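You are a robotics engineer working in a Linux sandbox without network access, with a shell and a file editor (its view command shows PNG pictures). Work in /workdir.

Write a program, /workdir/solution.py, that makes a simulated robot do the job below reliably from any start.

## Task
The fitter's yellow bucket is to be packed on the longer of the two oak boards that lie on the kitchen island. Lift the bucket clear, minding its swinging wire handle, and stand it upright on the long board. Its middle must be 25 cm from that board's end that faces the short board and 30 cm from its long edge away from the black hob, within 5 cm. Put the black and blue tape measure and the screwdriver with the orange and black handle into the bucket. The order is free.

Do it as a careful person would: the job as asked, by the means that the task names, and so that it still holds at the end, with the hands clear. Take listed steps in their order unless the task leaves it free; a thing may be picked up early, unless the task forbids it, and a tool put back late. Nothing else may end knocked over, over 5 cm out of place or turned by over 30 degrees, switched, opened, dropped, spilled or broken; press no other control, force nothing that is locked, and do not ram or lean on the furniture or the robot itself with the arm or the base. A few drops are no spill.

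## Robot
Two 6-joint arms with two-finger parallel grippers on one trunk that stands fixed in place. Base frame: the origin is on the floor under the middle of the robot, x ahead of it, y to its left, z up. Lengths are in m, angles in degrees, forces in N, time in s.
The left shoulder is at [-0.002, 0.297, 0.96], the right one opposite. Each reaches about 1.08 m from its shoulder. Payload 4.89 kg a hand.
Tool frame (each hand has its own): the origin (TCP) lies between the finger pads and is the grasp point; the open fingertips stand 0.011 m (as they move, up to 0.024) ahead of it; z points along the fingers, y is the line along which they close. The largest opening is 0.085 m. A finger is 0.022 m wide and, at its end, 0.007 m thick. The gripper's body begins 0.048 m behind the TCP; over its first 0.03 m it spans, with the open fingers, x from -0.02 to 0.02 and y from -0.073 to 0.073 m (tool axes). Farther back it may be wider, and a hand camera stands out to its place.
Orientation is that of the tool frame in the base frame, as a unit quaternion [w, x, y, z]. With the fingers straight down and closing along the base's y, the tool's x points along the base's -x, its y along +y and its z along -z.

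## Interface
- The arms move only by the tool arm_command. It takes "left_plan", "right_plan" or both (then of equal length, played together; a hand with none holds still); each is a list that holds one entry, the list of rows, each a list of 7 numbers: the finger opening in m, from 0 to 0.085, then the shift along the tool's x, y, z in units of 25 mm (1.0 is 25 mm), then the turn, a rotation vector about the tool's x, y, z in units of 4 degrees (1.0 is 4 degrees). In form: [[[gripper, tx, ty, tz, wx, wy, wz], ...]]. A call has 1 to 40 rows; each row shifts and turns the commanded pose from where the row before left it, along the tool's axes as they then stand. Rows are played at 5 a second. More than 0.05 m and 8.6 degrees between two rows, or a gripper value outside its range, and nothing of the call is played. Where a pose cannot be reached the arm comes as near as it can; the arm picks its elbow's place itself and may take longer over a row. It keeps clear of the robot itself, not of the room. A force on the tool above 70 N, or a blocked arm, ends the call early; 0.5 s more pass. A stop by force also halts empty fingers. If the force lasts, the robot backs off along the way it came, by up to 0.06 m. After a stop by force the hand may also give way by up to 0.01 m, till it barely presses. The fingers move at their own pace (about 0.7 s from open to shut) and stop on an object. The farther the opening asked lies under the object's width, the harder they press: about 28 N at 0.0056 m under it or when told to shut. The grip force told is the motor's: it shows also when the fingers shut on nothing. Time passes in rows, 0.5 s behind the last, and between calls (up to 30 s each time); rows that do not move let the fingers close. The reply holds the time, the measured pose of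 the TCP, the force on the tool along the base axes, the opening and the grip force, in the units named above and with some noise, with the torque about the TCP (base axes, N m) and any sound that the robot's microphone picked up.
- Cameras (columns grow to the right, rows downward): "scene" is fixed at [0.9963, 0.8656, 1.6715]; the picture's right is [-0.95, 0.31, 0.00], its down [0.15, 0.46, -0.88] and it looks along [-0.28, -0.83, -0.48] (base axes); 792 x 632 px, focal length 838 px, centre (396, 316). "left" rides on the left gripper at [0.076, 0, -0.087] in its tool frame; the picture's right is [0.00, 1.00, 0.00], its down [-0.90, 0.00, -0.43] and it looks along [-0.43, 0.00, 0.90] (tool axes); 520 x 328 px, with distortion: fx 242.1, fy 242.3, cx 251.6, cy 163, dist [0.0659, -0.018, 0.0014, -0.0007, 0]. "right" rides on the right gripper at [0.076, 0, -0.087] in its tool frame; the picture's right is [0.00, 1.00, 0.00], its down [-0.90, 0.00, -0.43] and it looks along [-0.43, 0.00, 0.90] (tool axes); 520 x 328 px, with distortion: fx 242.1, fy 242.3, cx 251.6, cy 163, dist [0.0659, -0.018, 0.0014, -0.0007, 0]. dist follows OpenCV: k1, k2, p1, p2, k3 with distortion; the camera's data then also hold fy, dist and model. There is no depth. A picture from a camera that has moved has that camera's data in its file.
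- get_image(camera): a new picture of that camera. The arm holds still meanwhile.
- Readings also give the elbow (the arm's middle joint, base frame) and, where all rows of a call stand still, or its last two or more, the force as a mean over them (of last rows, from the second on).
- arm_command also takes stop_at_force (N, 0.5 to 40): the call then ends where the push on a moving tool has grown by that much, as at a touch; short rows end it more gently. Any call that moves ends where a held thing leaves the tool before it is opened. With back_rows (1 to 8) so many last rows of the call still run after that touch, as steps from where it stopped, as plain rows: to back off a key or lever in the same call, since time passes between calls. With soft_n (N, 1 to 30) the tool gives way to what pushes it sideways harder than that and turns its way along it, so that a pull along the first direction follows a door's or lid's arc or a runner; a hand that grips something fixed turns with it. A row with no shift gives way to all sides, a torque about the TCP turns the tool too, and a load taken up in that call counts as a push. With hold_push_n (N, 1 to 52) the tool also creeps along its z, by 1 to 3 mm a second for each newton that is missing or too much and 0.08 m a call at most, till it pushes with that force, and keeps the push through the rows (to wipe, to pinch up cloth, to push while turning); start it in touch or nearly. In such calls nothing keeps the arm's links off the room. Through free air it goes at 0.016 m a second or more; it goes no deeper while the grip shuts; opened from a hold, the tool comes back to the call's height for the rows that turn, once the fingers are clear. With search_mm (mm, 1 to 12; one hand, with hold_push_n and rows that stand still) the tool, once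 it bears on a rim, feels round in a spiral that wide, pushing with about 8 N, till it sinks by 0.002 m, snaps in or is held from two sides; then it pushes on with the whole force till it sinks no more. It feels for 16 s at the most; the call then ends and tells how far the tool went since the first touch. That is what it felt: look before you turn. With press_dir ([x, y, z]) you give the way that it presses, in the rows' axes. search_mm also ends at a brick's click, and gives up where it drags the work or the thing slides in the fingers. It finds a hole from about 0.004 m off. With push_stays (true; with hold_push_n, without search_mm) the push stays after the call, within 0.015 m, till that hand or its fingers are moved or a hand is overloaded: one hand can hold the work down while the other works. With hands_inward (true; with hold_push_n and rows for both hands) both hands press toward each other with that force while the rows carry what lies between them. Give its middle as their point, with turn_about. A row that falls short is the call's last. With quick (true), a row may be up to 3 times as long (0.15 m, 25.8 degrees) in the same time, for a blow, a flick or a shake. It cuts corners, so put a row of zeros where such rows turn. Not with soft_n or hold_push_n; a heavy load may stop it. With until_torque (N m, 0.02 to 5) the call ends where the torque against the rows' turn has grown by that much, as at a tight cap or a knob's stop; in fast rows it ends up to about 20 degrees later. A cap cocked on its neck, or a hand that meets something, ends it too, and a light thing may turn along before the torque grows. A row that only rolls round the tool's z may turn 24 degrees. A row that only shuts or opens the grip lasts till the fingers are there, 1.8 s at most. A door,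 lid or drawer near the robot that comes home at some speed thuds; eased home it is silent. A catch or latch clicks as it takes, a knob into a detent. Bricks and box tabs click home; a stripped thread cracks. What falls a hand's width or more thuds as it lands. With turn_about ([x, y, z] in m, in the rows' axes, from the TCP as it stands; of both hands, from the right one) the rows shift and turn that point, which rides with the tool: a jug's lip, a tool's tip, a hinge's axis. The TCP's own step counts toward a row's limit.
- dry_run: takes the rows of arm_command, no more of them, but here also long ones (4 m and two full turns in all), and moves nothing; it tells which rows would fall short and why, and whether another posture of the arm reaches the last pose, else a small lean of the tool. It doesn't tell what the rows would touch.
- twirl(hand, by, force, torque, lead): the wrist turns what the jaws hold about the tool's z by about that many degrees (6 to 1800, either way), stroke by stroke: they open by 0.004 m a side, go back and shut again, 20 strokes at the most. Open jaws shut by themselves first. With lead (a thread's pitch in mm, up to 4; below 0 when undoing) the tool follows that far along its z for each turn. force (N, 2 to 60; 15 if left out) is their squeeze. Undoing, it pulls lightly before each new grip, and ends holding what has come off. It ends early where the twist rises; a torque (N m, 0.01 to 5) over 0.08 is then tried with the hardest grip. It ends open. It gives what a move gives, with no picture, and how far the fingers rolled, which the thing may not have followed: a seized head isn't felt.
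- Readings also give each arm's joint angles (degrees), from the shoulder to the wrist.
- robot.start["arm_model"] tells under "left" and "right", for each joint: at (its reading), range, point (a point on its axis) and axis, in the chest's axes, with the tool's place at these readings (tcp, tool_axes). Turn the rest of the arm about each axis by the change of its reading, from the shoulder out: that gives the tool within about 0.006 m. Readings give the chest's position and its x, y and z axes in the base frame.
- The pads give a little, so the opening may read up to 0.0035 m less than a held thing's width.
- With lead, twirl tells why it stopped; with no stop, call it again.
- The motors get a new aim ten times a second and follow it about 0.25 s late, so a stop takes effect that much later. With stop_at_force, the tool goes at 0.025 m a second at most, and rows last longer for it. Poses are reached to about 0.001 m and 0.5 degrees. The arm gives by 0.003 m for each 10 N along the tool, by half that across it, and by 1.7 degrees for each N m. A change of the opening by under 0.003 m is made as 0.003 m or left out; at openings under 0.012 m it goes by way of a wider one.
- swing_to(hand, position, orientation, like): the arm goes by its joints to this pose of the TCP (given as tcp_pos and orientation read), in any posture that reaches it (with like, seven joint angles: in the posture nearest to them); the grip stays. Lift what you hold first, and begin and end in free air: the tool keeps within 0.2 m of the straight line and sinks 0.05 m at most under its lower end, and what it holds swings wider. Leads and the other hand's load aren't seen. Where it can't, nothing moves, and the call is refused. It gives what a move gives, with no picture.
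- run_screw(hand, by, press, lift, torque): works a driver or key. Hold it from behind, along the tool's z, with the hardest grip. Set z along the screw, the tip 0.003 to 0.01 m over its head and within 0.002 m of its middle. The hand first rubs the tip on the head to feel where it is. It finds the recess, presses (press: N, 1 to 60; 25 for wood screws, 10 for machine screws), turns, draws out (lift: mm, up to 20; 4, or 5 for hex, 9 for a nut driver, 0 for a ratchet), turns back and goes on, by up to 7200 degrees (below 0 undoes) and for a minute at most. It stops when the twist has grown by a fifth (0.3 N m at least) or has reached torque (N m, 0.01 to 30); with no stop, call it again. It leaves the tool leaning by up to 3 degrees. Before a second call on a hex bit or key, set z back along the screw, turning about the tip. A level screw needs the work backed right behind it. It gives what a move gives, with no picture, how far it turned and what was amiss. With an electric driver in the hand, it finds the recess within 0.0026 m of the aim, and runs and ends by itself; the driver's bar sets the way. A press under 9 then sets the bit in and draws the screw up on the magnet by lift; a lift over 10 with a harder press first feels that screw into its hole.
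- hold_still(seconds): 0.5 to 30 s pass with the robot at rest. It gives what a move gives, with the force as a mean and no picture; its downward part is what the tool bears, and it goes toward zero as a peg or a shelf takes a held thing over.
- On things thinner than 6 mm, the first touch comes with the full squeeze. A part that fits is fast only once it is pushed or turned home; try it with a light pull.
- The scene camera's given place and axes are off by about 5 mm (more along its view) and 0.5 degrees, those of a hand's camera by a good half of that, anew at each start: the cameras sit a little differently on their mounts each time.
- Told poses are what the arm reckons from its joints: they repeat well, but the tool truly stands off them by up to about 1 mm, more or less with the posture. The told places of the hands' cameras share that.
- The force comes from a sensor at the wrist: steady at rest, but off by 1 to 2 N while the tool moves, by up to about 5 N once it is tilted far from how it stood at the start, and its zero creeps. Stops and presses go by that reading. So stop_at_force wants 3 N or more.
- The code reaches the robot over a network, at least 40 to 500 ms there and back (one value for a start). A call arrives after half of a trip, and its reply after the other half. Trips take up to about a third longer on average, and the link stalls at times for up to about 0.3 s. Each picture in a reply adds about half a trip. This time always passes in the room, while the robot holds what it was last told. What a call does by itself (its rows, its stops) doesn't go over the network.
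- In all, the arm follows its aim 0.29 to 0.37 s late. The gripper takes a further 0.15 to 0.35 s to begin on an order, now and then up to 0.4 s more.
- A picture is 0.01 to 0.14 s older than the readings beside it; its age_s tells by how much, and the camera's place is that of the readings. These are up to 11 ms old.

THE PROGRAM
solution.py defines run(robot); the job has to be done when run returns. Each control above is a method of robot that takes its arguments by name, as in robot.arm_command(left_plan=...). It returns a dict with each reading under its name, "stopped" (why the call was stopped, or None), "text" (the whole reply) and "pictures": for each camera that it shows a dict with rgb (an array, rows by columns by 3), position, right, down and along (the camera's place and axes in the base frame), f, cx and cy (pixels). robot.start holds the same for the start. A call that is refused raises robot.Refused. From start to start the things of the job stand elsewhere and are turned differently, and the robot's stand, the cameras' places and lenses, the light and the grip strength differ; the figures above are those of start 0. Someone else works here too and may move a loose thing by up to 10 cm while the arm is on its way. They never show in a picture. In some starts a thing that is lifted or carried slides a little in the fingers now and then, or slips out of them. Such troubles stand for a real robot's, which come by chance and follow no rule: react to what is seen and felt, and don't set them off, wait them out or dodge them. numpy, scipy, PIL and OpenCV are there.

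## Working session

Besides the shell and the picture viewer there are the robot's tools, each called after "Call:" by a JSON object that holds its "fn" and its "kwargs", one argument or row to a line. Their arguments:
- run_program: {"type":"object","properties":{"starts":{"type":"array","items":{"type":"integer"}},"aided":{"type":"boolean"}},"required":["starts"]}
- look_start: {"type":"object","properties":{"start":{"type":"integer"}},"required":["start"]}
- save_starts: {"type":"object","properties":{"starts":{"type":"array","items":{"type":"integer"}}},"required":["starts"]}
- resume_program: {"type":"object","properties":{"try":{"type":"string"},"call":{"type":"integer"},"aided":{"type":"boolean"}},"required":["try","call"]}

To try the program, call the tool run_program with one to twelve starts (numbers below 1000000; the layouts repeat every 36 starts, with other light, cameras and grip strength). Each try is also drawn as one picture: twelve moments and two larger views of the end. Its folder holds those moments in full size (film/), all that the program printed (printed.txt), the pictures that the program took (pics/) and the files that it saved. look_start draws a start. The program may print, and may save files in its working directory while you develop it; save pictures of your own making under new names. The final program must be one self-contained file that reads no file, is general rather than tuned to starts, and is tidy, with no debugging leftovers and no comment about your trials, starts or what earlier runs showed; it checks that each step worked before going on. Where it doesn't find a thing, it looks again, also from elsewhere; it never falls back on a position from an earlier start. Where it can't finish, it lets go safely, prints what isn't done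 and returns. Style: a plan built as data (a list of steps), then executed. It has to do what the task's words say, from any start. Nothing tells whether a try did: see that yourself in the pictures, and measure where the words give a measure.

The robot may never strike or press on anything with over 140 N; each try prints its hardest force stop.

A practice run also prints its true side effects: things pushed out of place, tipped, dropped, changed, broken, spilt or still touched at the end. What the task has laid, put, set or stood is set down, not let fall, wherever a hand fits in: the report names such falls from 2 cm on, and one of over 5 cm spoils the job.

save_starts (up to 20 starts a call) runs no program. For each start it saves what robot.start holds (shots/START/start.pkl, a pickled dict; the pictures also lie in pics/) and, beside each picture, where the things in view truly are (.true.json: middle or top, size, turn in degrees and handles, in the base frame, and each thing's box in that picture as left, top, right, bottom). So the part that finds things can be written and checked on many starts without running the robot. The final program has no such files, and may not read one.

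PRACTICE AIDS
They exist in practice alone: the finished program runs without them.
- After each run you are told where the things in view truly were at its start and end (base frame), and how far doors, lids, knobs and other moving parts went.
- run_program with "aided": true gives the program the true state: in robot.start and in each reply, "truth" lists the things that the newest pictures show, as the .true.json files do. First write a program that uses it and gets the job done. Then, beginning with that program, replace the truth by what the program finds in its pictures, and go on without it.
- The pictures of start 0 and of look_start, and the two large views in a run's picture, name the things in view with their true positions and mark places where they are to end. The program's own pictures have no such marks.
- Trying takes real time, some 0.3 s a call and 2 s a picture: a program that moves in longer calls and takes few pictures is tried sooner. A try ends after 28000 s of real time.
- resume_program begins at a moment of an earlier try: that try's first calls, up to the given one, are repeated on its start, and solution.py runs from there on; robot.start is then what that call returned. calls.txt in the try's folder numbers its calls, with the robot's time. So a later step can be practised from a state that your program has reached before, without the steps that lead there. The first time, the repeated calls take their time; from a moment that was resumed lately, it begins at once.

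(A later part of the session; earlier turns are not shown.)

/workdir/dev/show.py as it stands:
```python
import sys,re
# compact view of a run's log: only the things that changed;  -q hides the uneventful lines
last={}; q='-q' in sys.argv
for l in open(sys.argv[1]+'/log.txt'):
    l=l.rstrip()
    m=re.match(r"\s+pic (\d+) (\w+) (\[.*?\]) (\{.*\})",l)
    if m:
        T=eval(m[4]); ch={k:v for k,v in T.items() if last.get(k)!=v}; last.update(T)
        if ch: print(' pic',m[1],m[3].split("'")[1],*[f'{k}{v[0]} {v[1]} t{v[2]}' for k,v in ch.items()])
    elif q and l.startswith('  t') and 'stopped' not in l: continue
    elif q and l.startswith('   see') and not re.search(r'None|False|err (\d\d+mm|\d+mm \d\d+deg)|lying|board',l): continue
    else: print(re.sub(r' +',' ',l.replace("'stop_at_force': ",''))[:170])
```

Call:
{"fn": "run_program", "kwargs": {
  "starts": [2,3],
  "aided": true
}}

```text
start 2: the program ran to its end; ended at 331 s after 115 calls; force stops 0; side effects: none; picture: runs/018_start2/film.png
truly, at the start (base frame, m): bucket middle [0.8, 0.34, 1.036], turned 0.0 degrees; long oak board top [0.85, -0.466, 0.904], turned -90.0 degrees; tape measure middle [0.74, 0.02, 0.937], turned 96.0 degrees; cross screwdriver middle [0.626, -0.375, 0.919], turned 43.0 degrees
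truly, at the end (base frame, m): bucket middle [0.816, -0.178, 1.036], turned 40.0 degrees; long oak board top [0.85, -0.466, 0.904], turned -90.0 degrees
truly, parts that move: right island door turns from 0 (shut) to 100 (open) degrees: 0 at the start, 0 to 0 on the way, 0 at the end; bucket handle turns from 93 (shut) to -93 (open) degrees: 93 at the start, 93 to 93 on the way, 93 at the end
The packed bucket stands at its place.

start 3: the program ran to its end; ended at 307 s after 108 calls; force stops 0; side effects: none; picture: runs/018_start3/film.png
truly, at the start (base frame, m): bucket middle [0.8, 0.34, 1.036], turned 0.0 degrees; long oak board top [0.85, -0.466, 0.904], turned -90.0 degrees; tape measure middle [0.763, -0.119, 0.937], turned 16.0 degrees; cross screwdriver middle [0.623, -0.188, 0.919], turned -94.0 degrees
truly, at the end (base frame, m): bucket middle [0.814, -0.193, 1.036], turned 23.0 degrees; long oak board top [0.85, -0.466, 0.904], turned -90.0 degrees
truly, parts that move: bucket handle turns from 93 (shut) to -93 (open) degrees: 93 at the start, 93 to 93 on the way, 93 at the end; middle island door turns from 0 (shut) to 100 (open) degrees: 0 at the start, 0 to 0 on the way, 0 at the end
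The packed bucket stands at its place.
```

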